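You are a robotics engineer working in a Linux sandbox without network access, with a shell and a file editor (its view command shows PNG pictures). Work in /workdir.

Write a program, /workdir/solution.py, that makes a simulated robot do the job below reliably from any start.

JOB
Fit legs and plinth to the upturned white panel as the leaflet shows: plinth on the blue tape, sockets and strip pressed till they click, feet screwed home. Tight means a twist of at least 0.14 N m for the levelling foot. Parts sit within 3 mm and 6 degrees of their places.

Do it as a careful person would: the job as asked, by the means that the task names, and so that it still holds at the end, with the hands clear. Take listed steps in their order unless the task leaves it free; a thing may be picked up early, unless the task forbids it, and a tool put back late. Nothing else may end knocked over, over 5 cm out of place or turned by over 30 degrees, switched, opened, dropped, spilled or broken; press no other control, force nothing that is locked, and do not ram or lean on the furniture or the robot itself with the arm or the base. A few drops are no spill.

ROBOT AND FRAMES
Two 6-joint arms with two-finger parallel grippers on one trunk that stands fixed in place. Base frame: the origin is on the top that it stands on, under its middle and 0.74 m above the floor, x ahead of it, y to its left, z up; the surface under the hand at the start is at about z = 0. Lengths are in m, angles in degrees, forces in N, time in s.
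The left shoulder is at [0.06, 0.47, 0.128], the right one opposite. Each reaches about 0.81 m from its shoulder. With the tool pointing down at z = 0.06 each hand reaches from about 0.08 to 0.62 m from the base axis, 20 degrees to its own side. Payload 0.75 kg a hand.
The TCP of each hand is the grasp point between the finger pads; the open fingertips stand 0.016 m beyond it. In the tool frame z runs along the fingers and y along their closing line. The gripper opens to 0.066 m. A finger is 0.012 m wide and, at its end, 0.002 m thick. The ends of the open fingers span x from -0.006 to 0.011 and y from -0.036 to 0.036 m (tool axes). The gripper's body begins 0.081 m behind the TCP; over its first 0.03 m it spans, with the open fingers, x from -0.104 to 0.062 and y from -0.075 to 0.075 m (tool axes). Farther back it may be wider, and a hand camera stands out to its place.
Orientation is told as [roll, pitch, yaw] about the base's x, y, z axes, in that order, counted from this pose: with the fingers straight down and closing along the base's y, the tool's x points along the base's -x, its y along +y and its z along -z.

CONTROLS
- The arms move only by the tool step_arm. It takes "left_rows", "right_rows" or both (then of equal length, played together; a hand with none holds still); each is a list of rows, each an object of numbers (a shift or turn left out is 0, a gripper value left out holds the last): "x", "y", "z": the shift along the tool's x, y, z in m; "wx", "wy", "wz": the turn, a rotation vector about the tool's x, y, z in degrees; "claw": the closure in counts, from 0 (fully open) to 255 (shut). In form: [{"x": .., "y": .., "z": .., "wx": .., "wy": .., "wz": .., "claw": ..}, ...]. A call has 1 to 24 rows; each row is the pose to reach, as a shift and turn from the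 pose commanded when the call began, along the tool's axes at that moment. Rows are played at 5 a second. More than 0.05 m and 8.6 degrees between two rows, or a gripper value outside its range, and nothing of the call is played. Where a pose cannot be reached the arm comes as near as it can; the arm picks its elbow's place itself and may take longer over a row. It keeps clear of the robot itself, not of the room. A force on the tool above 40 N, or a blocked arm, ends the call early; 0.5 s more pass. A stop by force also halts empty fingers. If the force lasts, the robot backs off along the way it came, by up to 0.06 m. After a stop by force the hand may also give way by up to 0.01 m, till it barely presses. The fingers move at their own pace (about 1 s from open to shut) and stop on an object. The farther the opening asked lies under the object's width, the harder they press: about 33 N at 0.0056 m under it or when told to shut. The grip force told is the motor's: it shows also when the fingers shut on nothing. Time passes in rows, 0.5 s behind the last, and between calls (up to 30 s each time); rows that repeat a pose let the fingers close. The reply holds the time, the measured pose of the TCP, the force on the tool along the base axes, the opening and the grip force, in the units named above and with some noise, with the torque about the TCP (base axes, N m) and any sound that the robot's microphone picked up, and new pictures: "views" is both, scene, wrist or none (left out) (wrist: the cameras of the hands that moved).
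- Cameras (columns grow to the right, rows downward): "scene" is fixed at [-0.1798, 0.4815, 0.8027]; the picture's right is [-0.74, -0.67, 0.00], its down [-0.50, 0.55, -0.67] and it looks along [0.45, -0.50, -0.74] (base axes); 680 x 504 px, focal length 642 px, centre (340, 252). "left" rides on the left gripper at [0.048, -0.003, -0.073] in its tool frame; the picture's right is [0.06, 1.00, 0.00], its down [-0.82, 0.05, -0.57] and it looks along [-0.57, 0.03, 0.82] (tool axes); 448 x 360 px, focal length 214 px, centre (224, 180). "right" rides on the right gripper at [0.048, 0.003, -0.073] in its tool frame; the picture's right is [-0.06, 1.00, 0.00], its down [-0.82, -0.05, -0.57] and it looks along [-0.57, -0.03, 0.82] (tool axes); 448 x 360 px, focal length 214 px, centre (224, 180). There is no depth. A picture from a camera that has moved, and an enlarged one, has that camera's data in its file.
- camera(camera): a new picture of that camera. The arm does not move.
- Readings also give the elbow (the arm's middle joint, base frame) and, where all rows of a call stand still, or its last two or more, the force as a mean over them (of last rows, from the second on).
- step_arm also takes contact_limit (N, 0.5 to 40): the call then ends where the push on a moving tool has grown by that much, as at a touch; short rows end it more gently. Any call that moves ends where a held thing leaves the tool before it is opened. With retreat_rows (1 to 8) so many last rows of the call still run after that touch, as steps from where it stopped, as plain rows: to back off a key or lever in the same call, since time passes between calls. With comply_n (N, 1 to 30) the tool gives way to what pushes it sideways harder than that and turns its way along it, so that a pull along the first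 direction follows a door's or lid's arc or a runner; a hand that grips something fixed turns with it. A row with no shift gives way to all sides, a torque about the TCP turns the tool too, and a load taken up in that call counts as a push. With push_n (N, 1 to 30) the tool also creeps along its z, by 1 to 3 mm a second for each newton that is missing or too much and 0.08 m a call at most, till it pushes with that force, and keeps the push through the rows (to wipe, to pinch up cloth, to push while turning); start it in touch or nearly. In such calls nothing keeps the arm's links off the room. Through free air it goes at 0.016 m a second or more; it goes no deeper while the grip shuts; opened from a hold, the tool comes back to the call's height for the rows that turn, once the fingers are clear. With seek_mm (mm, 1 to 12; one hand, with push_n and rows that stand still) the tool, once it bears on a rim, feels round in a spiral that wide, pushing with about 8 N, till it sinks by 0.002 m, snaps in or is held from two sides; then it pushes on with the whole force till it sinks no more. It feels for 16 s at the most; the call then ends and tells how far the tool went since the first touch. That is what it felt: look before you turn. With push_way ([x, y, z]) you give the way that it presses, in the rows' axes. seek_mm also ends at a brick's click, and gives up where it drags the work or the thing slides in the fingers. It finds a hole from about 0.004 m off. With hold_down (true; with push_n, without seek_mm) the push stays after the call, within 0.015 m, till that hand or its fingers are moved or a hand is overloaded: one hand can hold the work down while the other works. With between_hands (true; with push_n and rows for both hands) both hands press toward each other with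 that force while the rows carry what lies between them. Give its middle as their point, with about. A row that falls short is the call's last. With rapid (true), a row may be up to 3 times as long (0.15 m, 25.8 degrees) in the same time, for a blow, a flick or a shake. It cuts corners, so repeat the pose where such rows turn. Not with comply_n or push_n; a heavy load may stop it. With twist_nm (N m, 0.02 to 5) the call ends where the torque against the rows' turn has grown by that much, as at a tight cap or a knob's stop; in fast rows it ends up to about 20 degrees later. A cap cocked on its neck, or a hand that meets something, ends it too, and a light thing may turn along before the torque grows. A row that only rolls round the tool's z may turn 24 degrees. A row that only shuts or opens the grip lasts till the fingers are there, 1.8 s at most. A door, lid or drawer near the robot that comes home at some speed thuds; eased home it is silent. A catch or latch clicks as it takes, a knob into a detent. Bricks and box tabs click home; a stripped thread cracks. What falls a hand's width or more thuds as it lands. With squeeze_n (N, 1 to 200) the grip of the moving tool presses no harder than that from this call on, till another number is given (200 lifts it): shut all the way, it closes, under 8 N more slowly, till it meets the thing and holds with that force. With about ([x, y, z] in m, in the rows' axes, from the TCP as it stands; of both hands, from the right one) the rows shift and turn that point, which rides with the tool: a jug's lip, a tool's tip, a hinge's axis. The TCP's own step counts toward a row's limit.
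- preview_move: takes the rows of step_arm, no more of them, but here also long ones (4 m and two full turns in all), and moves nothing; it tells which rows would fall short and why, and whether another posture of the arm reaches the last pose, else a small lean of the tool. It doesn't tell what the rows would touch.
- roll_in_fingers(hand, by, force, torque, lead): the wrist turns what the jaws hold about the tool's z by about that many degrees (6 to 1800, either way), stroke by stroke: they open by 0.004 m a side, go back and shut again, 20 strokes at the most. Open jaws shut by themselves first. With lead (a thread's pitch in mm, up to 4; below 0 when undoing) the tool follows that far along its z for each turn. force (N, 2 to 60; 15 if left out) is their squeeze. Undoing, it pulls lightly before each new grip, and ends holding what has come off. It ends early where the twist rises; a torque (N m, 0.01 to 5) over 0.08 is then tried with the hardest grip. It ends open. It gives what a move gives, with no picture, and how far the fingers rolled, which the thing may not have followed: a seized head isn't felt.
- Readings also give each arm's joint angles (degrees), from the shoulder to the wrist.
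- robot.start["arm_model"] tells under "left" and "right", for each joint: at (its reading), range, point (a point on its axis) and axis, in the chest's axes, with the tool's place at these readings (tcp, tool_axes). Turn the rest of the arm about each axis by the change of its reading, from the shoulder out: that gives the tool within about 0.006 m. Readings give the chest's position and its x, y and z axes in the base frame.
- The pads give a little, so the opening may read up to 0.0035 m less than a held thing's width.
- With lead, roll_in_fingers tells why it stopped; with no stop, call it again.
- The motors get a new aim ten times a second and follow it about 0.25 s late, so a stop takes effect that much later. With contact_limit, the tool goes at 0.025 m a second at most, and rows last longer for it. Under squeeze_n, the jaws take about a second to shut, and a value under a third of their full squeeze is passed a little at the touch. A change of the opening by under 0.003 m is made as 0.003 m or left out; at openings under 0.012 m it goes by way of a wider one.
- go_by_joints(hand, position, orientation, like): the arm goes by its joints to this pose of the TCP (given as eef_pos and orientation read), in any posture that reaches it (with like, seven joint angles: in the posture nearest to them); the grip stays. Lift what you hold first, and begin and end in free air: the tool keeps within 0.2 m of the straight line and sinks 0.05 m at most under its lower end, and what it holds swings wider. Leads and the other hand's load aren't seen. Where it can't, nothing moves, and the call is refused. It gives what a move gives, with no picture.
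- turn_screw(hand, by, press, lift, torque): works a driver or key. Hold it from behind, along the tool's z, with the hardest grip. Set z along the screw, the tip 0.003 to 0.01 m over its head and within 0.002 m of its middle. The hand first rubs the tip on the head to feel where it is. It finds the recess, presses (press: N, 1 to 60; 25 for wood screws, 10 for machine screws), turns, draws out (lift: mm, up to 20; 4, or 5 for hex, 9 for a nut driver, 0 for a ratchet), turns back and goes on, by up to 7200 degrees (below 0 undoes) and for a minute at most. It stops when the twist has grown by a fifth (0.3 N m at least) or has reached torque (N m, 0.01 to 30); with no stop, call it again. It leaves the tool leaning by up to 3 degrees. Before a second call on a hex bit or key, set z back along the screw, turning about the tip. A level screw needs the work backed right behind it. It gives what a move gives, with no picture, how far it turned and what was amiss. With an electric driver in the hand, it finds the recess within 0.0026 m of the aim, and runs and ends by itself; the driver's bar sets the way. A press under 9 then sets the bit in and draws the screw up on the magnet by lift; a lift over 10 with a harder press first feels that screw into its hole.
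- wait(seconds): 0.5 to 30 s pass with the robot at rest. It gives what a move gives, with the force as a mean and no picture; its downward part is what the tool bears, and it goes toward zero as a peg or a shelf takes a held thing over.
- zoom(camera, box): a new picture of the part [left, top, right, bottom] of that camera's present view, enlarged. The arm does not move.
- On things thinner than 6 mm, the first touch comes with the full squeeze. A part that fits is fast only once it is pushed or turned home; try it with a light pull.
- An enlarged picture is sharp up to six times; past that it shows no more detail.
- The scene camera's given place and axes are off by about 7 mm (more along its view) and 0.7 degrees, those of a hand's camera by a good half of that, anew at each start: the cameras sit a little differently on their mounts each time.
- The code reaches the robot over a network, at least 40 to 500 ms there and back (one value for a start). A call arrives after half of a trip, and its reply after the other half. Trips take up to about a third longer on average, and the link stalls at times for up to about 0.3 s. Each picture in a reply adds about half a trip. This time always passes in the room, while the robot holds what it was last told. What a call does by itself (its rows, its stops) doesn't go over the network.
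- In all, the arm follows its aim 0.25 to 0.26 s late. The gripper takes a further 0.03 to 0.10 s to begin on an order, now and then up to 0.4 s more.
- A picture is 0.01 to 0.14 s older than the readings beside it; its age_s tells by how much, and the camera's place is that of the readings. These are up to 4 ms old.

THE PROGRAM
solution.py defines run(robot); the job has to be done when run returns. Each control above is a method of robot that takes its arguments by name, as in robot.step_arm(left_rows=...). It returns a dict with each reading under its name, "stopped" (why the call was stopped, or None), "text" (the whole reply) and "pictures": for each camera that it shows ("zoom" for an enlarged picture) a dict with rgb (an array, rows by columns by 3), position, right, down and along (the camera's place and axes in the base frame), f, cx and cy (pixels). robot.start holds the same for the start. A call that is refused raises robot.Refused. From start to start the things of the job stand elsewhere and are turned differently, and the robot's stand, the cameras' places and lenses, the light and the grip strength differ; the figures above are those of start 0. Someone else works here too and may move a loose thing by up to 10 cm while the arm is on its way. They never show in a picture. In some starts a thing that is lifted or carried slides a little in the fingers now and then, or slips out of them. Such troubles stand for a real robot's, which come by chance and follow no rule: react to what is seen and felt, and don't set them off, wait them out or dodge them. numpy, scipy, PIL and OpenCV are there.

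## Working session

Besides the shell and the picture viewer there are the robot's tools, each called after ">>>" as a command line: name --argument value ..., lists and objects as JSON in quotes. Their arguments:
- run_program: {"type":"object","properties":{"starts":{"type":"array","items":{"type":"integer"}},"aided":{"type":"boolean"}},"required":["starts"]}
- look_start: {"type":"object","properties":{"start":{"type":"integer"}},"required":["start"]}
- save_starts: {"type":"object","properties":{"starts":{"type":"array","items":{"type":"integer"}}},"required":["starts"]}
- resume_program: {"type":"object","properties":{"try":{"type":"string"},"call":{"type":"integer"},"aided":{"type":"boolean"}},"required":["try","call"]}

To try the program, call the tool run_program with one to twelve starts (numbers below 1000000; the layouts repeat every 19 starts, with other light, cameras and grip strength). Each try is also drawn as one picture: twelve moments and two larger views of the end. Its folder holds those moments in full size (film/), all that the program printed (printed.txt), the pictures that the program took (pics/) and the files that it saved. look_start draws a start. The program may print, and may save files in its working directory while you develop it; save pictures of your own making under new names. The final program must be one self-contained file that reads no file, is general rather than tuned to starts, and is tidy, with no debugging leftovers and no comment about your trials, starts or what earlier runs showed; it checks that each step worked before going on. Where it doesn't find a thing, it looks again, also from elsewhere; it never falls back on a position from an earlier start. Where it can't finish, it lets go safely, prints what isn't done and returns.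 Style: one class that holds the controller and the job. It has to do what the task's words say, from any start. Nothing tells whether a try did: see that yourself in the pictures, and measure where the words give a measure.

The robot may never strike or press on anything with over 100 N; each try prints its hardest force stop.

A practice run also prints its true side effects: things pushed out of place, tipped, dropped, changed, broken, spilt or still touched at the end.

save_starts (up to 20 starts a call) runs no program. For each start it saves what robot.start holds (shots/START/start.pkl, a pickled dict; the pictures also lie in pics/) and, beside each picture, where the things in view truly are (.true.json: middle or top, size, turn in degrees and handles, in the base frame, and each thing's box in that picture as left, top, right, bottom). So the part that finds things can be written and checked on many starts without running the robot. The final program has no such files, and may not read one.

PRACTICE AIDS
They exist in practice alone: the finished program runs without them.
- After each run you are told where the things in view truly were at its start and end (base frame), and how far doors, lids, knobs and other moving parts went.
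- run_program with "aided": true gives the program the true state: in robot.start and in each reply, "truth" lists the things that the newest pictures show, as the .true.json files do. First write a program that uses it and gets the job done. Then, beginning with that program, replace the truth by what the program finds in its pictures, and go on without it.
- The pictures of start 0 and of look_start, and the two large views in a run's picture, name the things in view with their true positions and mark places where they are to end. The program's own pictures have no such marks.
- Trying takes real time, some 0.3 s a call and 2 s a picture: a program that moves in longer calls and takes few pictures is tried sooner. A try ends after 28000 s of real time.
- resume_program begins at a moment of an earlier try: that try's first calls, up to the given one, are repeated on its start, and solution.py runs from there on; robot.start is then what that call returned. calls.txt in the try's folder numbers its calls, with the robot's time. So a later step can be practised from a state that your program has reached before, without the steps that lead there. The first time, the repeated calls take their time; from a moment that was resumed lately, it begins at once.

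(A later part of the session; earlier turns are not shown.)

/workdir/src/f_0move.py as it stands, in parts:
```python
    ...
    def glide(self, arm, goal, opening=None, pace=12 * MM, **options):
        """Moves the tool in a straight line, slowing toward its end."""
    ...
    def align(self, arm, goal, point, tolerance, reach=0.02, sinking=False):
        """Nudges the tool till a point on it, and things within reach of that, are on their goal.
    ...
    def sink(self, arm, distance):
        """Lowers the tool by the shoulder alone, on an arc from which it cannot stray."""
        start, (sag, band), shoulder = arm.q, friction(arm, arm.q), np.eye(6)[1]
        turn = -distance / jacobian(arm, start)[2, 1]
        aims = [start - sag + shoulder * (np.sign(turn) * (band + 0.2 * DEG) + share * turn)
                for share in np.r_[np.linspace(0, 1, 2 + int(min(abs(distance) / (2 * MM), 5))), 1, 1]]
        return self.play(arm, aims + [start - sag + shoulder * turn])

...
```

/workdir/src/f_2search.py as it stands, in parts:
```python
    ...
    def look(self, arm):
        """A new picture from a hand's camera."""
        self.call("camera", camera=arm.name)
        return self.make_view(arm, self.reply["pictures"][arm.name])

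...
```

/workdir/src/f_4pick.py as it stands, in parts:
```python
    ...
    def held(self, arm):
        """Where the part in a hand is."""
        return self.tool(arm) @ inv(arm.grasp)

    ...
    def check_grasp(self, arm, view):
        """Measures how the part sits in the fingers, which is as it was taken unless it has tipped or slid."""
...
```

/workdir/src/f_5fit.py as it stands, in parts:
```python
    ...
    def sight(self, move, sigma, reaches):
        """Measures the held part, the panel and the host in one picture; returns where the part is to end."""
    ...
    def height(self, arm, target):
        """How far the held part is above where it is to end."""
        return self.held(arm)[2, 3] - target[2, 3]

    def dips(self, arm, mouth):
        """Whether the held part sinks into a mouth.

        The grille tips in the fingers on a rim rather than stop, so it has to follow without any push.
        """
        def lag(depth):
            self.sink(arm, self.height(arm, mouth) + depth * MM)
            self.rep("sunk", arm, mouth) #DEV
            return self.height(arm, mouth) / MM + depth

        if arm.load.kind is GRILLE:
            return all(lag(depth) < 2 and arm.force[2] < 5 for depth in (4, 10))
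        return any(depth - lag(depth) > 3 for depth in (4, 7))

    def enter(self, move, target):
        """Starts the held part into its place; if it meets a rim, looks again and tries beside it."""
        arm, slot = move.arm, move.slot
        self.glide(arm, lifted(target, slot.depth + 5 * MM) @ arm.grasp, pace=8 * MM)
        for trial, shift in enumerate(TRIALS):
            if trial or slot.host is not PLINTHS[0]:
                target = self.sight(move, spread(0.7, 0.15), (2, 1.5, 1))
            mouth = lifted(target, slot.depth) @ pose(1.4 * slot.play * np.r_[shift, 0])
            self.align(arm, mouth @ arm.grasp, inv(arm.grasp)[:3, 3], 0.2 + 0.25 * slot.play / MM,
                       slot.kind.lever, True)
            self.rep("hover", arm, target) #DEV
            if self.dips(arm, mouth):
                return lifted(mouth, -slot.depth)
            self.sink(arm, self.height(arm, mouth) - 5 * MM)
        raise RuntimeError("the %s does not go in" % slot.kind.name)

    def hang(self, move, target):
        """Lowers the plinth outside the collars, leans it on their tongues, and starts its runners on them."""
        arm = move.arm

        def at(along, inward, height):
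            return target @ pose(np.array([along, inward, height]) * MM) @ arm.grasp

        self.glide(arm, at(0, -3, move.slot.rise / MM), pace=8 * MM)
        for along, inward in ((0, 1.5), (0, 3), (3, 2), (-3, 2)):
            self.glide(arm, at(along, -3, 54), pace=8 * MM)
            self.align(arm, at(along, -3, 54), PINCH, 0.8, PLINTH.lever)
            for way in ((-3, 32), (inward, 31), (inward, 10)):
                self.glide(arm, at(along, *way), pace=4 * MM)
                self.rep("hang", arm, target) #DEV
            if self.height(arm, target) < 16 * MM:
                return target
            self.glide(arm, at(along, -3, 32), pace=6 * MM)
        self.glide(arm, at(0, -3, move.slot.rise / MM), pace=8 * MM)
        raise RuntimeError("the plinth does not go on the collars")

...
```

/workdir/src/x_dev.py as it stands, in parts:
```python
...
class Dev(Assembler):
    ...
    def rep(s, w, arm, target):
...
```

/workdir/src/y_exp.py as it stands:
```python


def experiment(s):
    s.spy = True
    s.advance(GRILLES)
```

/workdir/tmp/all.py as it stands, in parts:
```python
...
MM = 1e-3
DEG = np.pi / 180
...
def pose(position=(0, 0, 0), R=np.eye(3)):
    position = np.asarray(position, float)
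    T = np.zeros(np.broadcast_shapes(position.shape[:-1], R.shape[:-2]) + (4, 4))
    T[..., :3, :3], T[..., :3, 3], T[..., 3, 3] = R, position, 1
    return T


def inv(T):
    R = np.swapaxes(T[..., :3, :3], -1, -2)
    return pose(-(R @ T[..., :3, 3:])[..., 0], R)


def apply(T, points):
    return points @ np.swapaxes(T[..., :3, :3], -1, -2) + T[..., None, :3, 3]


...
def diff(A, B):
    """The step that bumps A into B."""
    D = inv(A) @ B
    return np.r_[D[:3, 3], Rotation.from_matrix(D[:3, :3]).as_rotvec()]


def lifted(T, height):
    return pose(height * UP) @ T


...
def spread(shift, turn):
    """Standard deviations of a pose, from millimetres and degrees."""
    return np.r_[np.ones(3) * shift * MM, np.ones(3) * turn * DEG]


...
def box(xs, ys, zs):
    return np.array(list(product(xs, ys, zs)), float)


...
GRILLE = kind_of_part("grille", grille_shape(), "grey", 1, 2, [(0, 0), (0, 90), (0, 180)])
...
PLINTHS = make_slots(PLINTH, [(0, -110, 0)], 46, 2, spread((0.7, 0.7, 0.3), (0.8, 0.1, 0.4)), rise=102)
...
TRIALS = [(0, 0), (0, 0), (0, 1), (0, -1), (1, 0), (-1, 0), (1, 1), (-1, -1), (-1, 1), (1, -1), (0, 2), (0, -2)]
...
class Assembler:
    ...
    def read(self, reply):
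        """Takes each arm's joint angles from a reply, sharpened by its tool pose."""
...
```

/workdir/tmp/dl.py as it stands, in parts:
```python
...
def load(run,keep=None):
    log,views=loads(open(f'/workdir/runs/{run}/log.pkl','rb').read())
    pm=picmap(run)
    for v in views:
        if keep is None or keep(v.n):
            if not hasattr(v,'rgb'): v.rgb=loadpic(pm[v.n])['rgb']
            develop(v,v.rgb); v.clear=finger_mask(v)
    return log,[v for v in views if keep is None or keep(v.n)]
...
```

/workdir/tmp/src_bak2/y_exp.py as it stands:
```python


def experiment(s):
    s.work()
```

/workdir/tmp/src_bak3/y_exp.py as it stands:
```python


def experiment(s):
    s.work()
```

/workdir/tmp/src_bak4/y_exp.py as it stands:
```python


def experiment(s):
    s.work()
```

```bash
cd /workdir; for r in runs/025_* runs/027_*; do echo "== $r"; awk '/MOVE grille/{p=1} /MOVE strip/{p=0} p' $r/notes.txt | grep -E "MOVE|grasp|host |sunk|down|sits|SETBACK" | cut -c1-150 | head -14; done | head -220
```

```text
== runs/025_start12
[600 0s] MOVE grille cost=3.19 arm=left at=[448.8 213.2  21.7] to=[163.7 -26.5  60. ] stop=False
[610 0s] grasp firm=0.9 n=86 d=[-0.3 -0.2  0.3 -0.   0.   0. ] slid=0.9 e=[-0.4 -0.2  0.2 -0.2  0.3  0. ]
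[610 0s] host support=0.88 n=63 off=[ 0.7  0.9  0.  -0.3  0.  -0.3]
[616 1224s] sunk at=[-0.1 -0.1 40.6  0.2 -0.4  0.1] F=[ 0.8 -9.   2.6] width=15.0
[617 1227s] down at=[-1.  -0.2 -0.3 -0.1  0.  -0.1] F=[ 0.8 -6.9  4.6] width=15.0
[620 0s] sits support=0.84 n=109 off=[ 1.9  1.  -0.4 -0.2  0.  -0.6]
== runs/025_start13
== runs/025_start14
[673 0s] MOVE grille cost=1.35 arm=left at=[446.9 218.6  22.2] to=[220.1 -19.6  60. ] stop=False
[683 0s] grasp firm=0.83 n=66 d=[ 0.1 -0.3 -0.2 -0.   0.   0.1] slid=0.85 e=[-0.1 -0.4 -0.7 -0.1  0.8 -0. ]
[683 0s] host support=0.04 n=2 off=[-1.3  0.6 -0.3  0.  -0.  -0.1]
[687 1163s] sunk at=[ 1.5 -0.3 38.   0.2 -0.8  0.1] F=[ 3.  -8.3  1.1] width=14.9
[688 1167s] down at=[ 0.1 -0.9  0.1 -0.1  0.   0.1] F=[ 3.8 -9.4  7.8] width=14.9
[691 0s] sits support=0.82 n=103 off=[-0.5  1.  -1.2  0.   0.   0.5]
== runs/025_start16
[561 0s] MOVE grille cost=1.38 arm=left at=[470.2 194.4  21.7] to=[216.9 -28.7  60. ] stop=False
[571 0s] grasp firm=0.87 n=93 d=[ 0.2 -0.7  0.6 -0.2  0.1  0.1] slid=0.88 e=[ 0.1 -0.7  0.6 -0.3  0.6 -0. ]
[571 0s] host support=0.77 n=17 off=[-1.3  0.4 -0.2 -0.3 -0.   0.1]
[578 1164s] sunk at=[ 1.1  0.2 39.5  0.4 -0.9  0.1] F=[-1.1  6.9 -6.3] width=15.0
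[579 1168s] down at=[-0.5 -0.5  0.4 -0.   0.3  0. ] F=[-0.5 -2.2  1.5] width=15.0
[582 0s] sits support=0.79 n=115 off=[-0.9  0.9 -0.2 -0.  -0.6  0.3]
== runs/025_start18
[594 0s] MOVE grille cost=1.33 arm=left at=[457.7 219.4  22.2] to=[234.5 -15.5  60. ] stop=False
[604 0s] grasp firm=0.78 n=97 d=[-1.1 -0.4  0.1 -0.1 -0.1  0.1] slid=0.82 e=[-1.2 -0.5 -0.  -0.2  1.4  0. ]
[604 0s] host support=0.86 n=32 off=[-0.  -0.8 -0.   0.2 -0.   0.3]
[609 1111s] sunk at=[ 0.9 -0.1 37.5  0.4 -1.3 -0. ] F=[-1.5  1.9 -2.5] width=15.1
[610 1114s] down at=[ 0.  -0.6 -1.3 -0.2  0.  -0.2] F=[ 2.6 -9.5  7.1] width=15.1
[613 0s] sits support=0.83 n=110 off=[ 1.  -0.5 -0.7  0.3 -0.6  0.1]
== runs/025_start19
[599 0s] MOVE grille cost=1.36 arm=left at=[406.2 257.7  21.7] to=[184.   11.8  60. ] stop=False
[608 0s] grasp firm=0.84 n=89 d=[-0.1 -0.2  0.2  0.   0.   0.2] slid=0.84 e=[-0.2 -0.4 -0.1 -0.2  0.6  0.1]
[608 0s] host support=0.85 n=30 off=[ 0.3  0.2 -0.2 -0.  -0.   0.2]
[613 1119s] sunk at=[ 0.7  0.1 41.8  0.3 -0.8  0.2] F=[ 2.1 -6.2  1.5] width=15.2
[614 1123s] down at=[-0.3 -0.3 -0.2 -0.  -0.   0.2] F=[ 2.  -6.6  8.6] width=15.2
[617 0s] sits support=0.81 n=108 off=[ 1.4  0.2 -0.8 -0.  -0.2  0.1]
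== runs/025_start21
[650 0s] MOVE grille cost=3.88 arm=left at=[443.1 276.2  21.8] to=[465.8  10.7  60. ] stop=False
[659 0s] grasp firm=0.91 n=83 d=[-0.7  0.2  0.5 -0.1  0.1 -0.4] slid=0.92 e=[-0.7  0.3  0.8 -0.2  0.1 -0.4]
[659 0s] host support=0.93 n=18 off=[ 0.5  0.2 -0.2  0.   0.   0.2]
[669 1193s] sunk at=[ 1.8  0.5 43.8 -0.2 -0.1 -0.2] F=[ 5.1 -5.2  1.9] width=15.0
[670 1195s] sunk at=[ 2.5  0.9 35.2  0.4 -0.9 -0.4] F=[ 6.8 -7.3  0.7] width=15.0
[671 1198s] down at=[ 0.7 -0.3  0.2 -0.2  0.   0.1] F=[ 7.4 -6.1  4.9] width=15.0
[674 0s] sits support=0.92 n=109 off=[ 0.4 -0.  -0.4  0.2  0.3  0.7]
== runs/025_start26
[576 0s] MOVE grille cost=1.39 arm=left at=[458.2 216.8  21.5] to=[227.5 -30.7  60. ] stop=False
[588 0s] grasp firm=0.74 n=68 d=[ 0.3 -0.6  0.5 -0.1  0.   0.1] slid=0.81 e=[ 4.1 -1.  -1.9 -0.4 -0.2  0.1]
[588 0s] host support=0.74 n=28 off=[-0.7  0.6 -0.4 -0.  -0.  -0. ]
[598 1259s] sunk at=[-0.6  1.3 37.8 -0.6  1.3  0. ] F=[ 1.7 -4.6  0.4] width=15.0
[599 1263s] down at=[-0.2  0.4  0.7  0.3 -0.4 -0. ] F=[ 0.1  3.2 -1.6] width=15.0
[602 0s] sits support=0.77 n=105 off=[-0.3  1.  -1.1 -0.1 -0.2  0. ]
== runs/025_start29
[663 0s] MOVE grille cost=1.32 arm=left at=[405.1 258.1  21.6] to=[182.3  27.9  60. ] stop=False
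[672 0s] grasp firm=0.85 n=69 d=[-0.5  1.  -0.3  0.1 -0.  -0. ] slid=0.91 e=[ 2.2  1.1 -1.3  0.2 -1.5 -0.2]
[672 0s] host support=0.73 n=3 off=[ 0.4  0.4 -0.2  0.  -0.  -0.1]
[676 1340s] sunk at=[ 0.8  0.2 41.1  0.3 -0.7  0.2] F=[ 1.7 -5.   0.6] width=15.1
[677 1344s] down at=[-0.4 -0.4 -0.  -0.1  0.  -0.1] F=[ 0.4 -4.   4.9] width=15.1
[680 0s] sits support=0.84 n=105 off=[ 0.7  0.4 -0.3  0.7 -0.6 -0.1]
== runs/025_start34
[630 0s] MOVE grille cost=0.7 arm=left at=[458.2 215.7  21.2] to=[353.2  94.4  60. ] stop=False
[638 0s] grasp firm=0.87 n=87 d=[-0.2  0.1 -0.5 -0.2 -0.  -0.1] slid=0.88 e=[-0.2  0.  -0.7 -0.5  0.1 -0.1]
[638 0s] host support=0.81 n=22 off=[ 0.6  0.8 -0.1  0.1 -0.   0. ]
[645 1348s] sunk at=[ 0.7  0.3 40.7 -0.6 -0.5  0.1] F=[-1.3  0.8 -1.6] width=15.0
[646 1352s] down at=[-0.   0.  -0.2 -0.1 -0.1 -0.1] F=[ 3.  -3.2  3. ] width=15.0
[649 0s] sits support=0.72 n=108 off=[ 0.4  0.7  0.4 -0.   0.3  0.1]
== runs/027_start20
== runs/027_start22
[587 0s] MOVE grille cost=1.68 arm=left at=[454.2 209.5  22.2] to=[216.1 -54.2  60. ] stop=False
[597 0s] grasp firm=0.79 n=76 d=[ 0.3 -0.1  0.4 -0.   0.  -0. ] slid=0.79 e=[ 3.8 -0.3 -0.  -0.  -2.5  0.2]
[597 0s] host support=0.84 n=13 off=[ 1.5  0.2  0.1  0.1  0.  -0.1]
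[606 1057s] sunk at=[-0.2 -0.1 41.  -0.1 -0.2 -0.1] F=[-0.7  4.7 -2.4] width=15.0
[607 1061s] down at=[-1.2  0.  -0.1 -0.  -0.   0.1] F=[ 1.3 -3.3  3.4] width=15.0
[610 0s] sits support=0.81 n=105 off=[ 2.9  0.5 -0.9  0.1 -0.2  0.1]
== runs/027_start23
[607 0s] MOVE grille cost=1.66 arm=left at=[451.8 228.7  21.5] to=[239.8 -48.5  60. ] stop=False
[618 0s] grasp firm=0.81 n=66 d=[0.8 0.3 0.3 0.  0.1 0.1] slid=0.84 e=[ 1.6  0.3 -0.1  0.   0.   0.1]
[618 0s] host support=0.92 n=25 off=[-1.   2.  -0.3 -0.  -0.   0. ]
[622 1321s] sunk at=[-0.9 -0.3 41.2 -0.6  0.8 -0.1] F=[-3.1  7.8 -3.8] width=15.0
[623 1324s] down at=[ 0.8  0.2  0.3  0.2 -0.3 -0.1] F=[-0.2 -0.1 -0.7] width=15.0
[626 0s] sits support=0.85 n=102 off=[-0.9  2.5 -0.5 -0.1 -0.7 -0.1]
== runs/027_start24
[566 0s] MOVE grille cost=1.43 arm=left at=[461.2 212.3  21.8] to=[211.  -29.8  60. ] stop=False
[576 0s] grasp firm=0.81 n=70 d=[ 0.7 -0.2  0.2 -0.   0.  -0.2] slid=0.88 e=[ 2.  -0.5 -2.  -0.1  1.3 -0.2]
[576 0s] host support=0.91 n=21 off=[-0.4  0.5 -0.1 -0.3 -0.  -0. ]
[582 1218s] sunk at=[ 0.3 -0.1 39.3  0.4 -0.7  0.1] F=[-1.5  6.  -3.8] width=15.1
[583 1222s] down at=[-0.4 -0.8 -0.6 -0.2  0.1 -0. ] F=[ 2.3 -9.1  5.9] width=15.1
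[586 0s] sits support=0.82 n=104 off=[-0.3  2.2 -0.9 -0.4 -0.5  0. ]
== runs/027_start25
[583 0s] MOVE grille cost=5.4 arm=left at=[465.4 212.2  21.8] to=[450.  -23.4  60. ] stop=False
[592 0s] grasp firm=0.91 n=83 d=[-0.  -1.1  0.4 -0.1  0.1 -0.6] slid=0.78 e=[-0.5 -0.7  1.8 -0.2 -0.2 -0.3]
[592 0s] host support=0.0 n=0 off=[ 1.   0.6  0.  -0.4  0.  -0.3]
[598 1156s] sunk at=[-0.5  0.5 44.9 -0.1  0.2  0. ] F=[-1.2  1.9 -0.2] width=15.0
[599 1158s] sunk at=[ 0.6 -0.  42.4 -0.1  0.1  0. ] F=[  9.  -10.6   7.1] width=15.0
[600 1162s] down at=[ 5.5  1.1 27.3  1.5 -2.7  0.5] F=[ 0.8 -2.2 12.2] width=15.0
[602 1165s] SETBACK why=Traceback (most recent call last):
[650 1277s] MOVE grille cost=4.56 arm=right at=[502.4   8.4  23.6] to=[450.2 -23.5  60. ] stop=False
[659 1324s] SETBACK why=Traceback (most recent call last):
[707 1436s] SETBACK why=Traceback (most recent call last):
[753 1568s] SETBACK why=Traceback (most recent call last):
[798 1694s] SETBACK why=Traceback (most recent call last):
[844 1827s] SETBACK why=Traceback (most recent call last):
== runs/027_start27
[657 0s] MOVE grille cost=1.4 arm=left at=[448.8 224.2  22.3] to=[213.1 -23.5  60. ] stop=False
[668 0s] grasp firm=0.84 n=84 d=[-0.2 -0.4  0.4 -0.   0.  -0.1] slid=0.83 e=[-0.2 -0.3  0.3 -0.   0.6 -0.2]
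[668 0s] host support=0.79 n=24 off=[-1.2 -0.1 -0.3 -0.1 -0.  -0. ]
[675 1277s] sunk at=[ 1.6  0.2 38.2  0.4 -1.4  0. ] F=[ 1.2 -3.2 -0.6] width=15.0
[676 1281s] down at=[ 0.3 -0.3 -0.1 -0.1  0.3 -0.1] F=[-1.   4.  -2.5] width=15.0
[679 0s] sits support=0.81 n=113 off=[-0.3  0.  -1.   0.5 -0.2  0.2]
== runs/027_start28
[585 0s] MOVE grille cost=1.39 arm=left at=[454.  207.2  22.4] to=[210.1 -28.5  60. ] stop=False
[596 0s] grasp firm=0.86 n=91 d=[ 0.7  0.7  0.4 -0.   0.1  0.4] slid=0.87 e=[ 0.7  0.8  0.  -0.1  0.8  0.5]
[596 0s] host support=0.82 n=33 off=[-0.8  0.3 -0.2  0.7  0.   0.2]
[602 1284s] sunk at=[ 0.   0.3 42.8  0.2 -0.2  0. ] F=[ 0.2 -2.2  0.5] width=15.0
[603 1288s] down at=[-1.2 -0.7 -0.1 -0.1 -0.1  0.1] F=[ 1.2 -5.8  2.6] width=15.0
[606 0s] sits support=0.84 n=107 off=[-0.3  1.4 -0.7  0.   0.  -0.1]
== runs/027_start30
[580 0s] MOVE grille cost=0.87 arm=left at=[449.6 207.8  22.1] to=[287.1  88.6  60. ] stop=False
[589 1039s] SETBACK why=62 + slot.depth - slot.rise))
[636 1139s] MOVE grille cost=1.18 arm=left at=[438.  206.1  21.9] to=[286.3  88.3  60. ] stop=False
[644 0s] grasp firm=0.78 n=85 d=[ 0.8  0.3  0.2  0.1 -0.  -0.1] slid=0.89 e=[1.  0.5 3.2 0.2 0.1 0. ]
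[644 0s] host support=0.89 n=28 off=[ 0.1  1.2 -0.2  0.2 -0.   0. ]
[648 1189s] sunk at=[-0.6  1.  40.7  1.1  0.5  0. ] F=[-2.2  3.6 -3.7] width=15.0
[649 1193s] down at=[ 0.2 -0.7 -2.8  0.1  0.2 -0. ] F=[ 2.8 -5.8  1.5] width=15.0
[652 0s] sits support=0.82 n=105 off=[-0.3  1.7 -0.2  0.  -0.   0. ]
== runs/027_start32
[620 0s] MOVE grille cost=1.47 arm=left at=[451.6 226.5  21.5] to=[204.4 -33.6  60. ] stop=False
[630 0s] grasp firm=0.84 n=75 d=[-0.4  0.7  0.2 -0.   0.1 -0.2] slid=0.83 e=[-0.4  0.5 -1.1 -0.1 -1.3  0.1]
[630 0s] host support=0.76 n=7 off=[ 1.1 -0.1 -0.4  0.1  0.   0.1]
[636 1354s] sunk at=[ 1.4  0.4 37.7  0.4 -1.   0.2] F=[ 0.  -0.4 -1.7] width=15.0
[637 1357s] down at=[ 0.   0.3 -0.3 -0.1  0.2  0. ] F=[ 1.5 -3.2  2.2] width=15.0
[640 0s] sits support=0.79 n=117 off=[ 1.4 -0.  -0.8 -0.5 -0.5  0.3]
== runs/027_start36
[608 0s] MOVE grille cost=2.4 arm=left at=[470.9 163.2  22. ] to=[240.1 -86.3  60. ] stop=False
[618 0s] grasp firm=0.89 n=79 d=[ 0.   0.2  0.  -0.   0.1 -0. ] slid=0.9 e=[ 0.1  0.2 -0.1  0.   0.5 -0.1]
[618 0s] host support=0.79 n=13 off=[-0.5 -0.  -0.2 -0.2  0.  -0.2]
[628 1223s] sunk at=[ 1.4 -0.6 45.5  0.3 -0.2 -0.2] F=[ 3.2 -8.9  6.6] width=14.9
[629 1225s] sunk at=[ 0.5 -0.2 44.4  0.3 -0.2 -0.2] F=[-0.9  2.2 -1.3] width=14.9
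[631 0s] grasp firm=0.82 n=80 d=[ 0.   0.3 -0.5  0.  -0.1 -0.4] slid=0.87 e=[ 3.5  0.2 -2.   0.1 -2.  -0.1]
[631 0s] host support=0.0 n=0 off=[-0.5 -0.  -0.2 -0.2  0.  -0.2]
[640 1242s] sunk at=[-0.3 -0.2 43.5  0.2  0.5 -0.1] F=[ 2.1 -6.6  1.7] width=14.9
[641 1244s] sunk at=[-1.2 -0.1 41.3  0.2  0.7 -0.3] F=[  5.  -13.7   8.2] width=14.9
[642 1248s] down at=[-4.8 -1.1 26.7 -0.9  2.7 -0.1] F=[-1.5  1.  12.8] width=14.9
[644 1251s] SETBACK why=Traceback (most recent call last):
[736 1503s] SETBACK why=Traceback (most recent call last):
[825 1768s] SETBACK why=Traceback (most recent call last):
[915 2041s] SETBACK why=Traceback (most recent call last):
```

```bash
cd /workdir; cp -r src tmp/src_bak5; cat tmp/ed.py mk.py; python3 - <<'E'
import sys; sys.path.insert(0,'tmp')
from ed import sub
s=open('src/f_5fit.py').read()
a=s.index('    def dips(self'); b=s.index('    def hang(self')
new='''    def dips(self, arm, mouth):
        """Whether the held part sinks into a mouth; on a rim the grille tips in the fingers, which a look shows."""
        def sunk(depth):
            self.sink(arm, self.height(arm, mouth) + depth * MM)
            self.rep("sunk", arm, mouth) #DEV
            return -self.height(arm, mouth) / MM

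        if arm.load.kind is not GRILLE:
            return sunk(4) > 3 or sunk(7) > 3
        if sunk(4) > 0 and sunk(10) > 2:
            self.check_grasp(arm, self.look(arm))
        return apply(inv(mouth) @ self.held(arm), box((-49, 49), (0,), (0,)) * MM)[:, 2].max() < -6 * MM

    def enter(self, move, target):
        """Starts the held part into its place; if it meets a rim, looks again and tries beside it."""
        arm, slot, aside = move.arm, move.slot, np.zeros(3)
        self.glide(arm, lifted(target, slot.depth + 5 * MM) @ arm.grasp, pace=8 * MM)
        for trial, shift in enumerate(TRIALS):
            if trial or slot.host is not PLINTHS[0]:
                target = self.sight(move, spread(0.7, 0.15), (2, 1.5, 1))
            mouth = lifted(target, slot.depth) @ pose(aside + 1.4 * slot.play * np.r_[shift, 0])
            self.align(arm, mouth @ arm.grasp, inv(arm.grasp)[:3, 3], 0.2 + 0.25 * slot.play / MM,
                       slot.kind.lever, True)
            self.rep("hover", arm, target) #DEV
            if self.dips(arm, mouth):
                return lifted(mouth, -slot.depth)
            tipped = diff(mouth, self.held(arm))[4]
            if slot.kind is GRILLE and abs(tipped) > 2 * DEG:
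                aside[0] += 1.4 * MM * np.sign(tipped)
            self.sink(arm, self.height(arm, mouth) - 5 * MM - 60 * MM * abs(tipped))
        raise RuntimeError("the %s does not go in" % slot.kind.name)

'''
open('src/f_5fit.py','w').write(s[:a]+new+s[b:])
E
ls runs/027_start25/state_058* runs/027_start36/state_060*; python3 mk.py runs/027_start36/state_0608.pkl
```

```text
def sub(f,a,b):
    f='/workdir/src/'+f
    s=open(f).read(); assert s.count(a)==1,(f,a,s.count(a)); open(f,'w').write(s.replace(a,b))
import sys,glob,base64,zlib
s=''.join(open(f).read() for f in sorted(glob.glob('/workdir/src/[a-f]_*.py')))
s+=open('/workdir/src/x_dev.py').read()+open('/workdir/src/y_exp.py').read()
if len(sys.argv)>1: s+='\nSTATE=%r\n'%base64.b64encode(zlib.compress(open(sys.argv[1],'rb').read())).decode()
open('/workdir/solution.py','w').write(s); compile(s,'s','exec')
runs/027_start25/state_0583.pkl
runs/027_start36/state_0608.pkl
```

>>> resume_program --try "027_start36" --call 608 --aided true

```text
start 36: the program ran to its end; ended at 1260 s after 45 calls; force stops 0; side effects: none; picture: runs/030_start36/film.png
truly, at the start (base frame, m): slim unit floor panel middle [0.348, -0.088, 0.009], turned -92.0 degrees; square leg middle [0.318, 0.125, 0.06], turned -90.0 degrees; square leg middle [0.315, -0.282, 0.06], turned -90.0 degrees; square leg middle [0.318, 0.209, 0.06], turned -90.0 degrees; square leg middle [0.315, -0.366, 0.06], turned -90.0 degrees; red plinth collar middle [0.458, -0.282, 0.031], turned -90.0 degrees; red plinth collar middle [0.458, -0.366, 0.031], turned -90.0 degrees; notched green plinth middle [0.35, -0.456, 0.066], turned 0.0 degrees; vent grille middle [0.463, 0.167, 0.045], turned -90.0 degrees; leg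 socket middle [0.248, 0.125, 0.031], turned -90.0 degrees; levelling foot middle [0.388, 0.125, 0.021], turned -90.0 degrees; leg socket middle [0.245, -0.282, 0.031], turned -90.0 degrees; levelling foot middle [0.385, -0.282, 0.021], turned -90.0 degrees; leg socket middle [0.27, 0.363, 0.024], turned 96.0 degrees; levelling foot middle [0.388, 0.209, 0.021], turned -90.0 degrees; leg socket middle [0.177, -0.375, 0.019], turned -115.0 degrees
truly, at the end (base frame, m): slim unit floor panel middle [0.344, -0.088, 0.009], turned -92.0 degrees; square leg middle [0.271, -0.175, 0.064], turned -1.0 degrees; square leg middle [0.417, 0.0, 0.064], turned 178.0 degrees; square leg middle [0.412, -0.18, 0.064], turned -93.0 degrees; red plinth collar middle [0.265, -0.175, 0.055], turned -93.0 degrees; notched green plinth middle [0.238, -0.083, 0.062], turned -92.0 degrees; vent grille middle [0.234, -0.083, 0.083], turned -92.0 degrees; leg socket middle [0.272, -0.176, 0.027], turned -92.0 degrees; levelling foot middle [0.412, -0.18, 0.1], turned -78.0 degrees; leg socket middle [0.417, 0.0, 0.027], turned -92.0 degrees; levelling foot middle [0.417, 0.0, 0.101], turned 36.0 degrees; leg socket middle [0.412, -0.18, 0.027], turned -93.0 degrees; levelling foot middle [0.271, -0.175, 0.1], turned -82.0 degrees; plinth sealing strip middle [0.353, 0.303, 0.041], turned 0.0 degrees; right leg parts board middle [0.35, -0.37, 0.018], turned -90.0 degrees; left leg parts board middle [0.353, 0.213, 0.02], turned -90.0 degrees
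```

```bash
cd /workdir; grep -n "true\|hover\|sunk\|host \|grasp\|down\|sits" runs/030*/notes.txt | cut -c1-220 | head -70; python3 mk.py runs/027_start25/state_0583.pkl
```

```text
4:[612 0s] host support=0.84 n=139 off=[-0.2 -0.8 -0.2 -0.3  0.   0.4]
7:[620 0s] grasp firm=0.87 n=81 d=[ 0.4  0.   0.  -0.   0.1  0.1] tipped=0.87 t=0.6 slid=0.89 e=[ 0.4 -0.1 -0.5 -0.   0.7  0.1]
10:[620 0s] host support=0.74 n=11 off=[-0.2 -0.8 -0.2 -0.3  0.   0.4]
12:[624 1218s] hover at=[-0.4 -0.  47.9  0.1  0.4  0. ] F=[ 2.8 -6.3  1.5] width=14.9
13:[625 1218s]    true rel=[-2.8 -0.4 48.5] mine=[ 0.1 -0.7 47.7] plinth=[ 1.  -5.4  0. ] tilt=1 yaw=0.0
14:[626 1220s] sunk at=[-1.1 -0.1 -0.9  0.1  0.2 -0. ] F=[ 3.8 -9.6  8.3] width=14.9
15:[627 1220s]    true rel=[-1.8 -0.3 45.5] mine=[ 0.8 -0.6 45. ] plinth=[ 1.  -5.4  0. ] tilt=1 yaw=0.0
16:[628 1224s] sunk at=[-0.1 -0.3 -5.8  0.3 -0.3 -0.2] F=[ 1.2 -2.4  0.8] width=14.9
17:[629 1224s]    true rel=[-3.8  0.6 40.5] mine=[ 0.  -0.3 40. ] plinth=[ 1.  -5.4  0. ] tilt=7 yaw=0.0
18:[630 0s] grasp firm=0.59 n=73 d=[-0.6  0.2 -0.1 -0.1 -0.  -1.3] tipped=0.82 t=-7.71 slid=0.85 e=[ 1.7  0.2 -0.4 -0.  -6.5 -0.2]
19:[632 0s] grasp firm=0.85 n=76 d=[ 0.1 -0.  -0.1 -0.  -0.   0. ] tipped=0.86 t=-0.34 slid=0.85 e=[ 0.2 -0.1 -0.1 -0.   0.1  0.1]
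22:[632 0s] host support=0.0 n=0 off=[-0.2 -0.8 -0.2 -0.3  0.   0.4]
24:[642 1245s] hover at=[-1.3 -1.1 54.8 -0.6  0.7  0. ] F=[ 2.9 -6.1  0.2] width=14.9
25:[643 1245s]    true rel=[-0.8  0.7 55.5] mine=[ 0.8  0.1 54.7] plinth=[ 1.  -5.5  0. ] tilt=2 yaw=0.0
26:[644 1248s] sunk at=[ 1.3 -0.6 -1.4 -0.2 -0.2 -0. ] F=[-1.5  0.4 -0.8] width=14.9
27:[645 1248s]    true rel=[-1.8  0.7 45.5] mine=[ 0.  -0.3 44.4] plinth=[ 1.  -5.5  0. ] tilt=1 yaw=0.0
28:[646 1251s] sunk at=[  2.5   0.  -14.6   0.4  -1.4   0. ] F=[ 0.5 -1.9 -0.2] width=14.9
29:[647 1251s]    true rel=[-0.8 -0.3 32.5] mine=[-0.7 -0.6 31.2] plinth=[-1.  -5.6  0. ] tilt=1 yaw=0.0
30:[648 0s] grasp firm=0.87 n=76 d=[ 0.3  0.  -0.3 -0.  -0.   0.1] tipped=0.86 t=-0.47 slid=0.89 e=[ 0.8  0.1  0.  -0.1  1.1 -0.1]
31:[649 1256s] down at=[ 0.7 -0.1 -1.   0.  -0.1 -0. ] F=[-0.4  0.4 -0.5] width=14.9
32:[650 1256s]    true rel=[ 0.2 -0.2  0.5] mine=[ 0.6 -0.6 -1.2] plinth=[-1.  -5.6  0. ] tilt=0 yaw=0.0
34:[653 0s] sits support=0.89 n=103 off=[ 1.2 -0.5 -1.   0.1 -0.2  0.5]
```

>>> resume_program --try "027_start25" --call 583 --aided true

```text
start 25: the program ran to its end; ended at 1202 s after 50 calls; force stops 0; side effects: none; picture: runs/031_start25/film.png
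truly, at the start (base frame, m): slim unit floor panel middle [0.346, -0.028, 0.009], turned 93.0 degrees; square leg middle [0.323, 0.169, 0.06], turned -89.0 degrees; square leg middle [0.315, -0.232, 0.06], turned -90.0 degrees; square leg middle [0.323, 0.253, 0.06], turned -89.0 degrees; square leg middle [0.315, -0.316, 0.06], turned -90.0 degrees; red plinth collar middle [0.458, -0.232, 0.031], turned -90.0 degrees; red plinth collar middle [0.458, -0.316, 0.031], turned -90.0 degrees; notched green plinth middle [0.35, -0.406, 0.066], turned 0.0 degrees; vent grille middle [0.468, 0.212, 0.045], turned -89.0 degrees; leg socket middle [0.253, 0.168, 0.031], turned -89.0 degrees; levelling foot middle [0.393, 0.17, 0.021], turned -89.0 degrees; leg socket middle [0.171, -0.222, 0.019], turned -66.0 degrees; levelling foot middle [0.385, -0.232, 0.021], turned -90.0 degrees; leg socket middle [0.253, 0.252, 0.031], turned -89.0 degrees; levelling foot middle [0.393, 0.254, 0.021], turned -89.0 degrees; leg socket middle [0.172, -0.294, 0.018], turned 78.0 degrees
truly, at the end (base frame, m): slim unit floor panel middle [0.342, -0.028, 0.009], turned 92.0 degrees; square leg middle [0.269, 0.06, 0.064], turned -88.0 degrees; square leg middle [0.276, -0.12, 0.064], turned 1.0 degrees; square leg middle [0.409, 0.065, 0.064], turned -177.0 degrees; square leg middle [0.416, -0.115, 0.064], turned -87.0 degrees; red plinth collar middle [0.422, -0.114, 0.055], turned 95.0 degrees; red plinth collar middle [0.415, 0.066, 0.055], turned 95.0 degrees; notched green plinth middle [0.448, -0.021, 0.062], turned 92.0 degrees; vent grille middle [0.452, -0.022, 0.083], turned -87.0 degrees; leg socket middle [0.269, 0.06, 0.027], turned -88.0 degrees; levelling foot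 middle [0.409, 0.065, 0.1], turned -109.0 degrees; leg socket middle [0.276, -0.12, 0.027], turned -88.0 degrees; levelling foot middle [0.416, -0.115, 0.1], turned -58.0 degrees; leg socket middle [0.409, 0.065, 0.027], turned -88.0 degrees; levelling foot middle [0.269, 0.06, 0.1], turned -108.0 degrees; leg socket middle [0.416, -0.115, 0.027], turned -88.0 degrees
```

```bash
cd /workdir; grep -n "true\|hover\|sunk\|host \|grasp\|down\|sits" runs/031*/notes.txt | cut -c1-220 | head -70
```

```text
4:[587 0s] host support=0.72 n=165 off=[ 0.9  0.2  0.  -0.2 -0.  -0.3]
7:[596 0s] grasp firm=0.89 n=87 d=[ 0.4 -0.5  0.4 -0.1  0.  -0.2] tipped=0.87 t=-0.06 slid=0.88 e=[ 0.5 -0.4  0.8 -0.1  0.3 -0.3]
10:[596 0s] host support=0.0 n=0 off=[ 0.9  0.2  0.  -0.2 -0.  -0.3]
12:[607 1167s] hover at=[-0.9  0.3 51.3  0.8 -0.7  0.3] F=[  8.8 -10.    2.3] width=15.0
13:[608 1167s]    true rel=[ 1.8  0.7 51.5] mine=[ 2.1  0.2 51.3] plinth=[ 1.1 -2.3  0. ] tilt=1 yaw=-179.0
14:[609 1170s] sunk at=[-1.3 -0.3 -0.9  0.4 -0.2  0.2] F=[-2.   2.  -0.8] width=15.0
15:[610 1170s]    true rel=[ 2.9  1.6 45.5] mine=[ 2.3  0.7 45.1] plinth=[ 1.1 -2.3  0. ] tilt=1 yaw=-179.0
16:[611 1173s] sunk at=[-0.9 -1.7 -4.4  0.1  0.1  0.1] F=[-7.2  9.3 -2.6] width=15.0
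17:[612 1173s]    true rel=[ 2.9  2.6 42.5] mine=[ 1.8  1.9 41.7] plinth=[ 1.1 -2.3  0. ] tilt=5 yaw=-179.0
18:[613 0s] grasp firm=0.56 n=82 d=[-0.3 -0.2  0.1 -0.  -0.  -0.2] tipped=0.86 t=-5.41 slid=0.92 e=[ 1.6 -0.3  1.  -0.2 -4.  -0.3]
19:[615 0s] grasp firm=0.85 n=67 d=[ 0. -0. -0. -0.  0.  0.] tipped=0.85 t=0.05 slid=0.92 e=[ 0.8  0.1  1.6  0.   1.9 -0.2]
22:[615 0s] host support=0.0 n=0 off=[ 0.9  0.2  0.  -0.2 -0.  -0.3]
24:[622 1189s] hover at=[ 1.7 -0.1 55.2  0.5 -0.9 -0. ] F=[ 6.9 -7.2  1.8] width=15.0
25:[623 1189s]    true rel=[-0.1  0.8 56.5] mine=[-0.4  0.5 55.2] plinth=[ 1.1 -2.   0. ] tilt=2 yaw=-179.0
26:[624 1192s] sunk at=[-1.5 -1.  -7.  -0.4  0.6 -0.1] F=[-0.1 -0.2 -0.2] width=15.0
27:[625 1192s]    true rel=[-0.1  0.8 40.5] mine=[ 0.8  1.1 39. ] plinth=[ 1.1 -2.   0. ] tilt=0 yaw=-179.0
28:[626 1194s] sunk at=[ -2.5  -1.4 -14.   -0.8   1.3  -0.3] F=[ 3.  -3.5 -0.7] width=15.0
29:[627 1194s]    true rel=[-0.1  0.8 33.5] mine=[ 1.5  1.3 32. ] plinth=[ 2.1 -1.   0. ] tilt=1 yaw=-180.0
30:[628 0s] grasp firm=0.86 n=67 d=[ 0.1 -0.2 -0.1 -0.   0.   0.1] tipped=0.86 t=0.08 slid=0.91 e=[ 0.5 -0.1  0.9  0.   1.1  0. ]
31:[629 1198s] down at=[-0.5  0.4 -1.3  0.   0.3  0.2] F=[ 3.1 -4.3  0.8] width=15.0
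32:[630 1198s]    true rel=[-1.2 -0.2  0.5] mine=[-0.1 -0.1 -1.2] plinth=[ 2.1 -2.   0. ] tilt=0 yaw=-179.0
34:[633 0s] sits support=0.81 n=99 off=[ 0.1  0.2 -0.9  0.2  0.   0.2]
```

```bash
cd /workdir; printf '\n\ndef experiment(s):\n    s.work()\n' > src/y_exp.py; python3 mk.py; cat tmp/ev2.py; cat src/f_1cal.py src/f_2search.py
```

```text
exec(open('tmp/dl.py').read())
np.set_printoptions(precision=0,suppress=True,linewidth=200)
for arg in sys.argv[1:]:
    run,*r=arg.split(':')
    a,b=map(int,r) if r else (0,int(sorted(glob.glob(f'runs/{run}/state_*.pkl'))[0][-8:-4]))
    A=state(run,b); log,views=load(run,lambda n:a<n<=b); del log
    for v in views: v.arm=A.arms[v.arm.name]; A.pose_view(v); v.rgb=None
    old=[p for p in A.parts if not p.slot]; A.parts=[p for p in A.parts if p.slot]
    t=time.time(); grid=gather(views)
    if not A.parts: A.find_room(grid)
    for kind in KINDS: A.search(views,grid,kind,[])
    out=[]
    for p in A.parts:
        if p.slot: continue
        o=min((o for o in old if o.kind is p.kind),key=lambda o:np.linalg.norm(centre_of(o.kind,o.T)-centre_of(p.kind,p.T)),default=None)
        if o is None or np.linalg.norm(centre_of(o.kind,o.T)-centre_of(p.kind,p.T))>0.002 or p.merit<0.65 or abs(o.T[2,2]-p.T[2,2])>0.05:
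            out.append(f"{p.kind.name} m={p.merit:.2f} {centre_of(p.kind,p.T)*1000} z={p.T[2,2]:.2f} | old "+(f"m={o.merit:.2f} {centre_of(o.kind,o.T)*1000} z={o.T[2,2]:.2f}" if o else ''))
    print(arg,'n=%d'%len(A.parts),'%.0fs'%(time.time()-t),'min %.2f'%min(p.merit for p in A.parts if not p.slot),*['\n     '+o for o in out],flush=True)

    # ------------------------------------------------------------ pictures and calibration

    def make_view(self, arm, picture):
        axes = Rotation.from_matrix(np.c_[picture["right"], picture["down"], picture["along"]])
        camera = pose(picture["position"], axes.as_matrix())
        view = Record(arm=arm, q=inverse(arm, camera @ inv(arm.given_mount)), width=arm.width,
                      f=picture["f"], centre=np.array([picture["cx"], picture["cy"]]) - 0.5)
        develop(view, picture["rgb"])
        self.pose_view(view)
        view.clear = finger_mask(view)
        return view

    @staticmethod
    def pose_view(view):
        view.tool = tool_at(view.arm, view.q)
        view.T = view.tool @ view.arm.mount

    def find_fingers(self, arm, views):
        """Places the camera on the hand by the fingers, which are dark in all its pictures."""
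        still = Record(**vars(views[0]))
        still.T, still.clear = arm.given_mount, np.ones_like(still.clear)
        still.light = np.percentile([view.light for view in views], 70, axis=0).astype(np.float32)
        outline, light = finger_outline(still.width), np.log(still.light.max(2) + 0.02) / 2
        points, normals = outline.edges[:, :3], outline.edges[:, 6:9]

        def contrast(poses):
            outside, inside = (sample(light, project(still, apply(poses, points + d * normals))[0])
                               for d in (1.2 * MM, -1.2 * MM))
            return np.clip(outside - inside, -0.6, 0.6).sum(1)

        shifts = pose(np.array(list(product(np.arange(-15, 15.1, 1.25), repeat=3))) * MM)
        shift = shifts[np.concatenate([contrast(some) for some in np.array_split(shifts, 16)]).argmax()]
        found = fit([still], outline, shift, spread(3, 0.3), (1.5, 1, 0.7))
        arm.mount = arm.seen_mount = inv(found.T) @ arm.given_mount
        for view in views:
            self.pose_view(view)
            view.clear = finger_mask(view)
        arm.colours = colour_scale(views)

    def find_panel(self, views):
        """The panel's rough pose, and its edges in each picture that shows it well."""
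        poses = pose((0.32, 0, PANEL_TOP)) @ planar_steps(0.15, 0.015, range(0, 180, 8))
        rough = poses[sum(whiteness(view, poses) for view in views).argmax()]
        poses = rough @ planar_steps(0.048, 0.006, range(-10, 11, 2))
        poses = np.vstack([lifted(poses, height * MM) for height in (0, 12, -12, 24, -24)])
        turn = pose((0, 18 * MM, 0), rot(2, np.pi))
        sightings = ([], [])
        for view in views:
            scores = whiteness(view, poses)
            if scores.max() > 30:
                for found, T in zip(sightings, (poses[scores.argmax()], poses[scores.argmax()] @ turn)):
                    found.append((view, best_fit([view], PANEL, T, np.diag(spread(8, 2) ** 2), (8, 6, 4, 3, 2), (), 4)))
        best = int(np.argmax([sum(f.support * f.seen for _, f in found) for found in sightings]))
        return (rough, rough @ turn)[best], [find_edges(view, PANEL, found.T, 2 * MM, ())
                                            for view, found in sightings[best] if found.support > 0.5]

    def adjust(self, matches, blur):
        """Joint offsets, camera mounts, arm bases and the panel's pose that best explain the matched edges."""
        panel, arms = self.panel, list(self.arms.values())
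        scale = np.r_[np.full(6, 2 * DEG), spread(0.7, 0.4), spread(3, 0.4)]

        def misses(x):
            self.panel = bump(panel, np.r_[x[:2] * MM, 0, 0, 0, x[2] * DEG])
            for arm, own in zip(arms, x[3:].reshape(2, -1) * scale):
                arm.errors, arm.offset, arm.mount = own, own[:6], bump(arm.seen_mount, own[6:12])
                arm.base = bump(pose(arm.shoulder), own[12:]) @ pose(-arm.shoulder)
            result = [x[3:]]
            for m in matches:
                self.pose_view(m.view)
                pixels = project(m.view, apply(self.panel, m.points))[0]
                miss = ((m.found - pixels) * m.across).sum(1) / blur
                result.append(0.3 * np.sign(miss) * np.sqrt(m.weight * np.log1p(miss ** 2)))
            return np.concatenate(result)

        now = np.concatenate([np.zeros(3)] + [arm.errors / scale for arm in arms])
        misses(least_squares(misses, now, max_nfev=12).x)

    def calibrate(self, views):
        """Works out from the pictures of the panel where the hands truly are."""
        for arm in self.arms.values():
            arm.errors, arm.offset, arm.base = np.zeros(18), np.zeros(6), np.eye(4)
            self.find_fingers(arm, [view for view in views if view.arm is arm])
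        self.panel, matches = self.find_panel(views)
        matches = [m for m in matches if m]
        if any(sum(m.view.arm is arm for m in matches) < 3 for arm in self.arms.values()):
            raise RuntimeError("the panel was not found")
        for blur in (8, 2):
            self.adjust(matches, blur)
        for reach in (3, 1.5):
            for view in views:
                self.pose_view(view)
            matches = [find_edges(view, PANEL, self.panel, reach * MM, ()) for view in views]
            self.adjust([m for m in matches if m], reach / 2)
        for view in views:
            self.pose_view(view)
        if fit(views, PANEL, self.panel, spread(1, 0.2), (1.5,)).support < 0.45:
            raise RuntimeError("the pictures of the panel do not agree")

    # ------------------------------------------------------------ finding the parts

    def look(self, arm):
        """A new picture from a hand's camera."""
        self.call("camera", camera=arm.name)
        return self.make_view(arm, self.reply["pictures"][arm.name])

    def survey(self):
        """Pictures of the whole table from both hands, each time from other places."""
        scatter = min(self.surveys, 1) * np.array([0.02, 0.02, 0, 12, 0, 0])
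        rng, views = np.random.default_rng(self.surveys), []
        self.surveys += 1
        for arm in self.arms.values():
            self.park(arm)
        for arm in self.arms.values():
            for x, y, z, yaw, pitch, roll in SURVEY + scatter * rng.uniform(-1, 1, np.shape(SURVEY)):
                goal = tool_pose((x, y * arm.side, z), yaw * arm.side, pitch, roll * arm.side)
                if not self.furniture and np.isfinite(strain(arm, inverse(arm, goal), 0)):
                    self.jump(arm, inverse(arm, goal))
                    self.call("wait", seconds=0.5)
                    views.append(self.look(arm))
                elif self.furniture and z > 0.2 and np.isfinite(strain(arm, joints_for(arm, goal))):
                    self.travel(arm, goal, opening=FULL_OPENING)
                    views.append(self.look(arm))
            self.park(arm)
        return views

    def find_room(self, grid):
        """Notes what stands on the table for good, and where the table is bare."""
        self.furniture = find_furniture(grid, self.panel) + self.robot_body()
        bare = cv2.erode(np.uint8(grid.votes["table"][0] > 20), np.ones((19, 19)))
        self.bare_spots = grid.cells[::5, ::5][bare[::5, ::5] > 0]

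    def track_panel(self, views):
        """Finds the panel anew, which may have been pushed along the table."""
        def measure(T):
            others = [(part.kind, T @ inv(self.panel) @ part.T) for part in self.parts
                      if part.slot and part.kind is not SOCKET]
            return fit(views, self.assembly(), T, spread((5, 5, 0.5), (0.1, 0.1, 2)), (6, 4, 2.5, 1.5), others)

        poses = self.panel @ planar_steps(0.12, 0.008, range(-30, 31, 4))
        rough = poses[sum(whiteness(view, poses) for view in views).argmax()]
        found = max(measure(self.panel), measure(rough), key=lambda found: found.support)
        self.note("track", support=found.support, n=found.seen, off=diff(self.panel, found.T)) #DEV
        if found.support < 0.4:
            raise RuntimeError("the panel was not found")
        self.shift_panel(found.T)

    def take_stock(self, slots):
        """Finds the panel and all loose parts, which may also be lying in one of the slots."""
        views = self.survey()
        if self.furniture:
            self.track_panel(views)
        else:
            self.calibrate(views)
        grid = gather(views)
        if not self.furniture:
            self.find_room(grid)
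        hints = [part for part in self.parts if not part.slot]
        hints += [make_part(slot.kind, lifted(self.panel @ slot.place, THREAD * (slot.kind is FOOT))) for slot in slots]
        self.parts = [part for part in self.parts if part.slot]
        for kind in KINDS:
            self.search(views, grid, kind, [hint for hint in hints if hint.kind is kind])
        self.note("parts", n=len(self.parts), p=" ".join("%s %.2f" % (p.kind.name, p.merit) for p in self.parts if not p.slot)) #DEV

    def forget(self, part):
        self.parts = [other for other in self.parts if other is not part]

    def at_slot(self, part):
        return self.near_slot(part, [slot for step in STEPS for slot in self.vacant(step) if slot.kind is part.kind], 0.1)

    def has_room(self, part):
        """Whether a loose part can be where it seems: at a slot of its kind, or clear of all that is built."""
        built = [make_part(PANEL, self.panel)] + [other for other in self.parts if other.slot]
        return self.at_slot(part) or not any(overlap(part, other) for other in built)

    def search(self, views, grid, kind, hints):
        """Adds the missing parts of a kind that the pictures show, at the hints or anywhere else."""
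        missing = kind.count - sum(part.kind is kind for part in self.parts)
        if missing == 0:
            return
        free, floor = grid.seen > 0.05, top_height(PANEL, self.panel, grid.cells).clip(0)
        for thing in self.furniture:
            if thing.kind.corners[:, 2].max() > 2 * TRAY_TOP:
                free &= np.isinf(top_height(thing.kind, thing.T, grid.cells, 12 * MM))
            else:
                floor = np.maximum(floor, top_height(thing.kind, thing.T, grid.cells))
        guesses = (make_part(kind, T) for T in propose(grid, kind, free, floor))
        guesses = (guess for guess in guesses
                   if self.has_room(guess) and not any(overlap(guess, part) for part in self.parts))
        others = [(part.kind, part.T) for part in self.parts]
        found = [examine(views, kind, guess.T, others) for guess in [*hints, *islice(guesses, 10 + 6 * missing)]]
        for _ in range(missing):
            taken = [part for part in self.parts if part.kind is kind or not part.slot]
            found = sorted((part for part in found if not any(overlap(part, other) for other in taken)),
                           key=lambda part: -part.merit)
            rivals = [part for part in found if part is found[0] or overlap(part, found[0])][:3]
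            polished = list(filter(self.has_room, (polish(views, part, others) for part in rivals)))
            if all(part.merit < GOOD_FIT for part in polished):
                rivals = [part for part in found if not overlap(part, found[0])][:3]
                polished += filter(self.has_room, (polish(views, part, others) for part in rivals))
            best = best_part(polished)
            if best and best.merit > (0.6 if self.at_slot(best) else 0.45):
                self.parts.append(best)
            else:
                found = found[1:]

    def robot_body(self):
        """The trunk's pole and the arms' shoulders."""
        blocks = [lathe([(62, 0), (62, 600)], (20, 0), 8)]
        blocks += [lathe([(105, 0), (95, 170), (60, 220)], arm.shoulder[:2] / MM) for arm in self.arms.values()]
        return [make_part(solid([block], step=999), np.eye(4)) for block in blocks]
```

```bash
cd /workdir; export OMP_NUM_THREADS=1 OPENBLAS_NUM_THREADS=1; (python3 tmp/ev2.py 027_start20 027_start22 027_start23 027_start24 027_start25 > tmp/o1.txt 2>&1 &  python3 tmp/ev2.py 027_start27 027_start28 027_start30 027_start32 027_start36 > tmp/o2.txt 2>&1; wait); cat tmp/o1.txt tmp/o2.txt
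```

```text
027_start20 n=17 93s min 0.62 
     strip m=0.62 [338. 363.  41.] z=1.00 | old m=0.62 [338. 363.  41.] z=1.00 
     leg m=0.66 [302. 270.  59.] z=1.00 | old m=0.59 [302. 270.  59.] z=-1.00 
     socket m=0.64 [191. 128.  17.] z=0.84 | old m=0.64 [191. 128.  17.] z=0.84 
     foot m=0.63 [373. 131.  13.] z=0.68 | old m=0.63 [373. 131.  13.] z=0.68
027_start22 n=17 64s min 0.77
027_start23 n=17 66s min 0.73
027_start24 n=17 57s min 0.73
027_start25 n=17 61s min 0.76
027_start27 n=17 60s min 0.65
027_start28 n=17 74s min 0.66
027_start30 n=17 67s min 0.76
027_start32 n=17 69s min 0.72
027_start36 n=17 82s min 0.65 
     foot m=0.65 [395. 122.  21.] z=1.00 | old m=0.65 [395. 122.  21.] z=1.00
```

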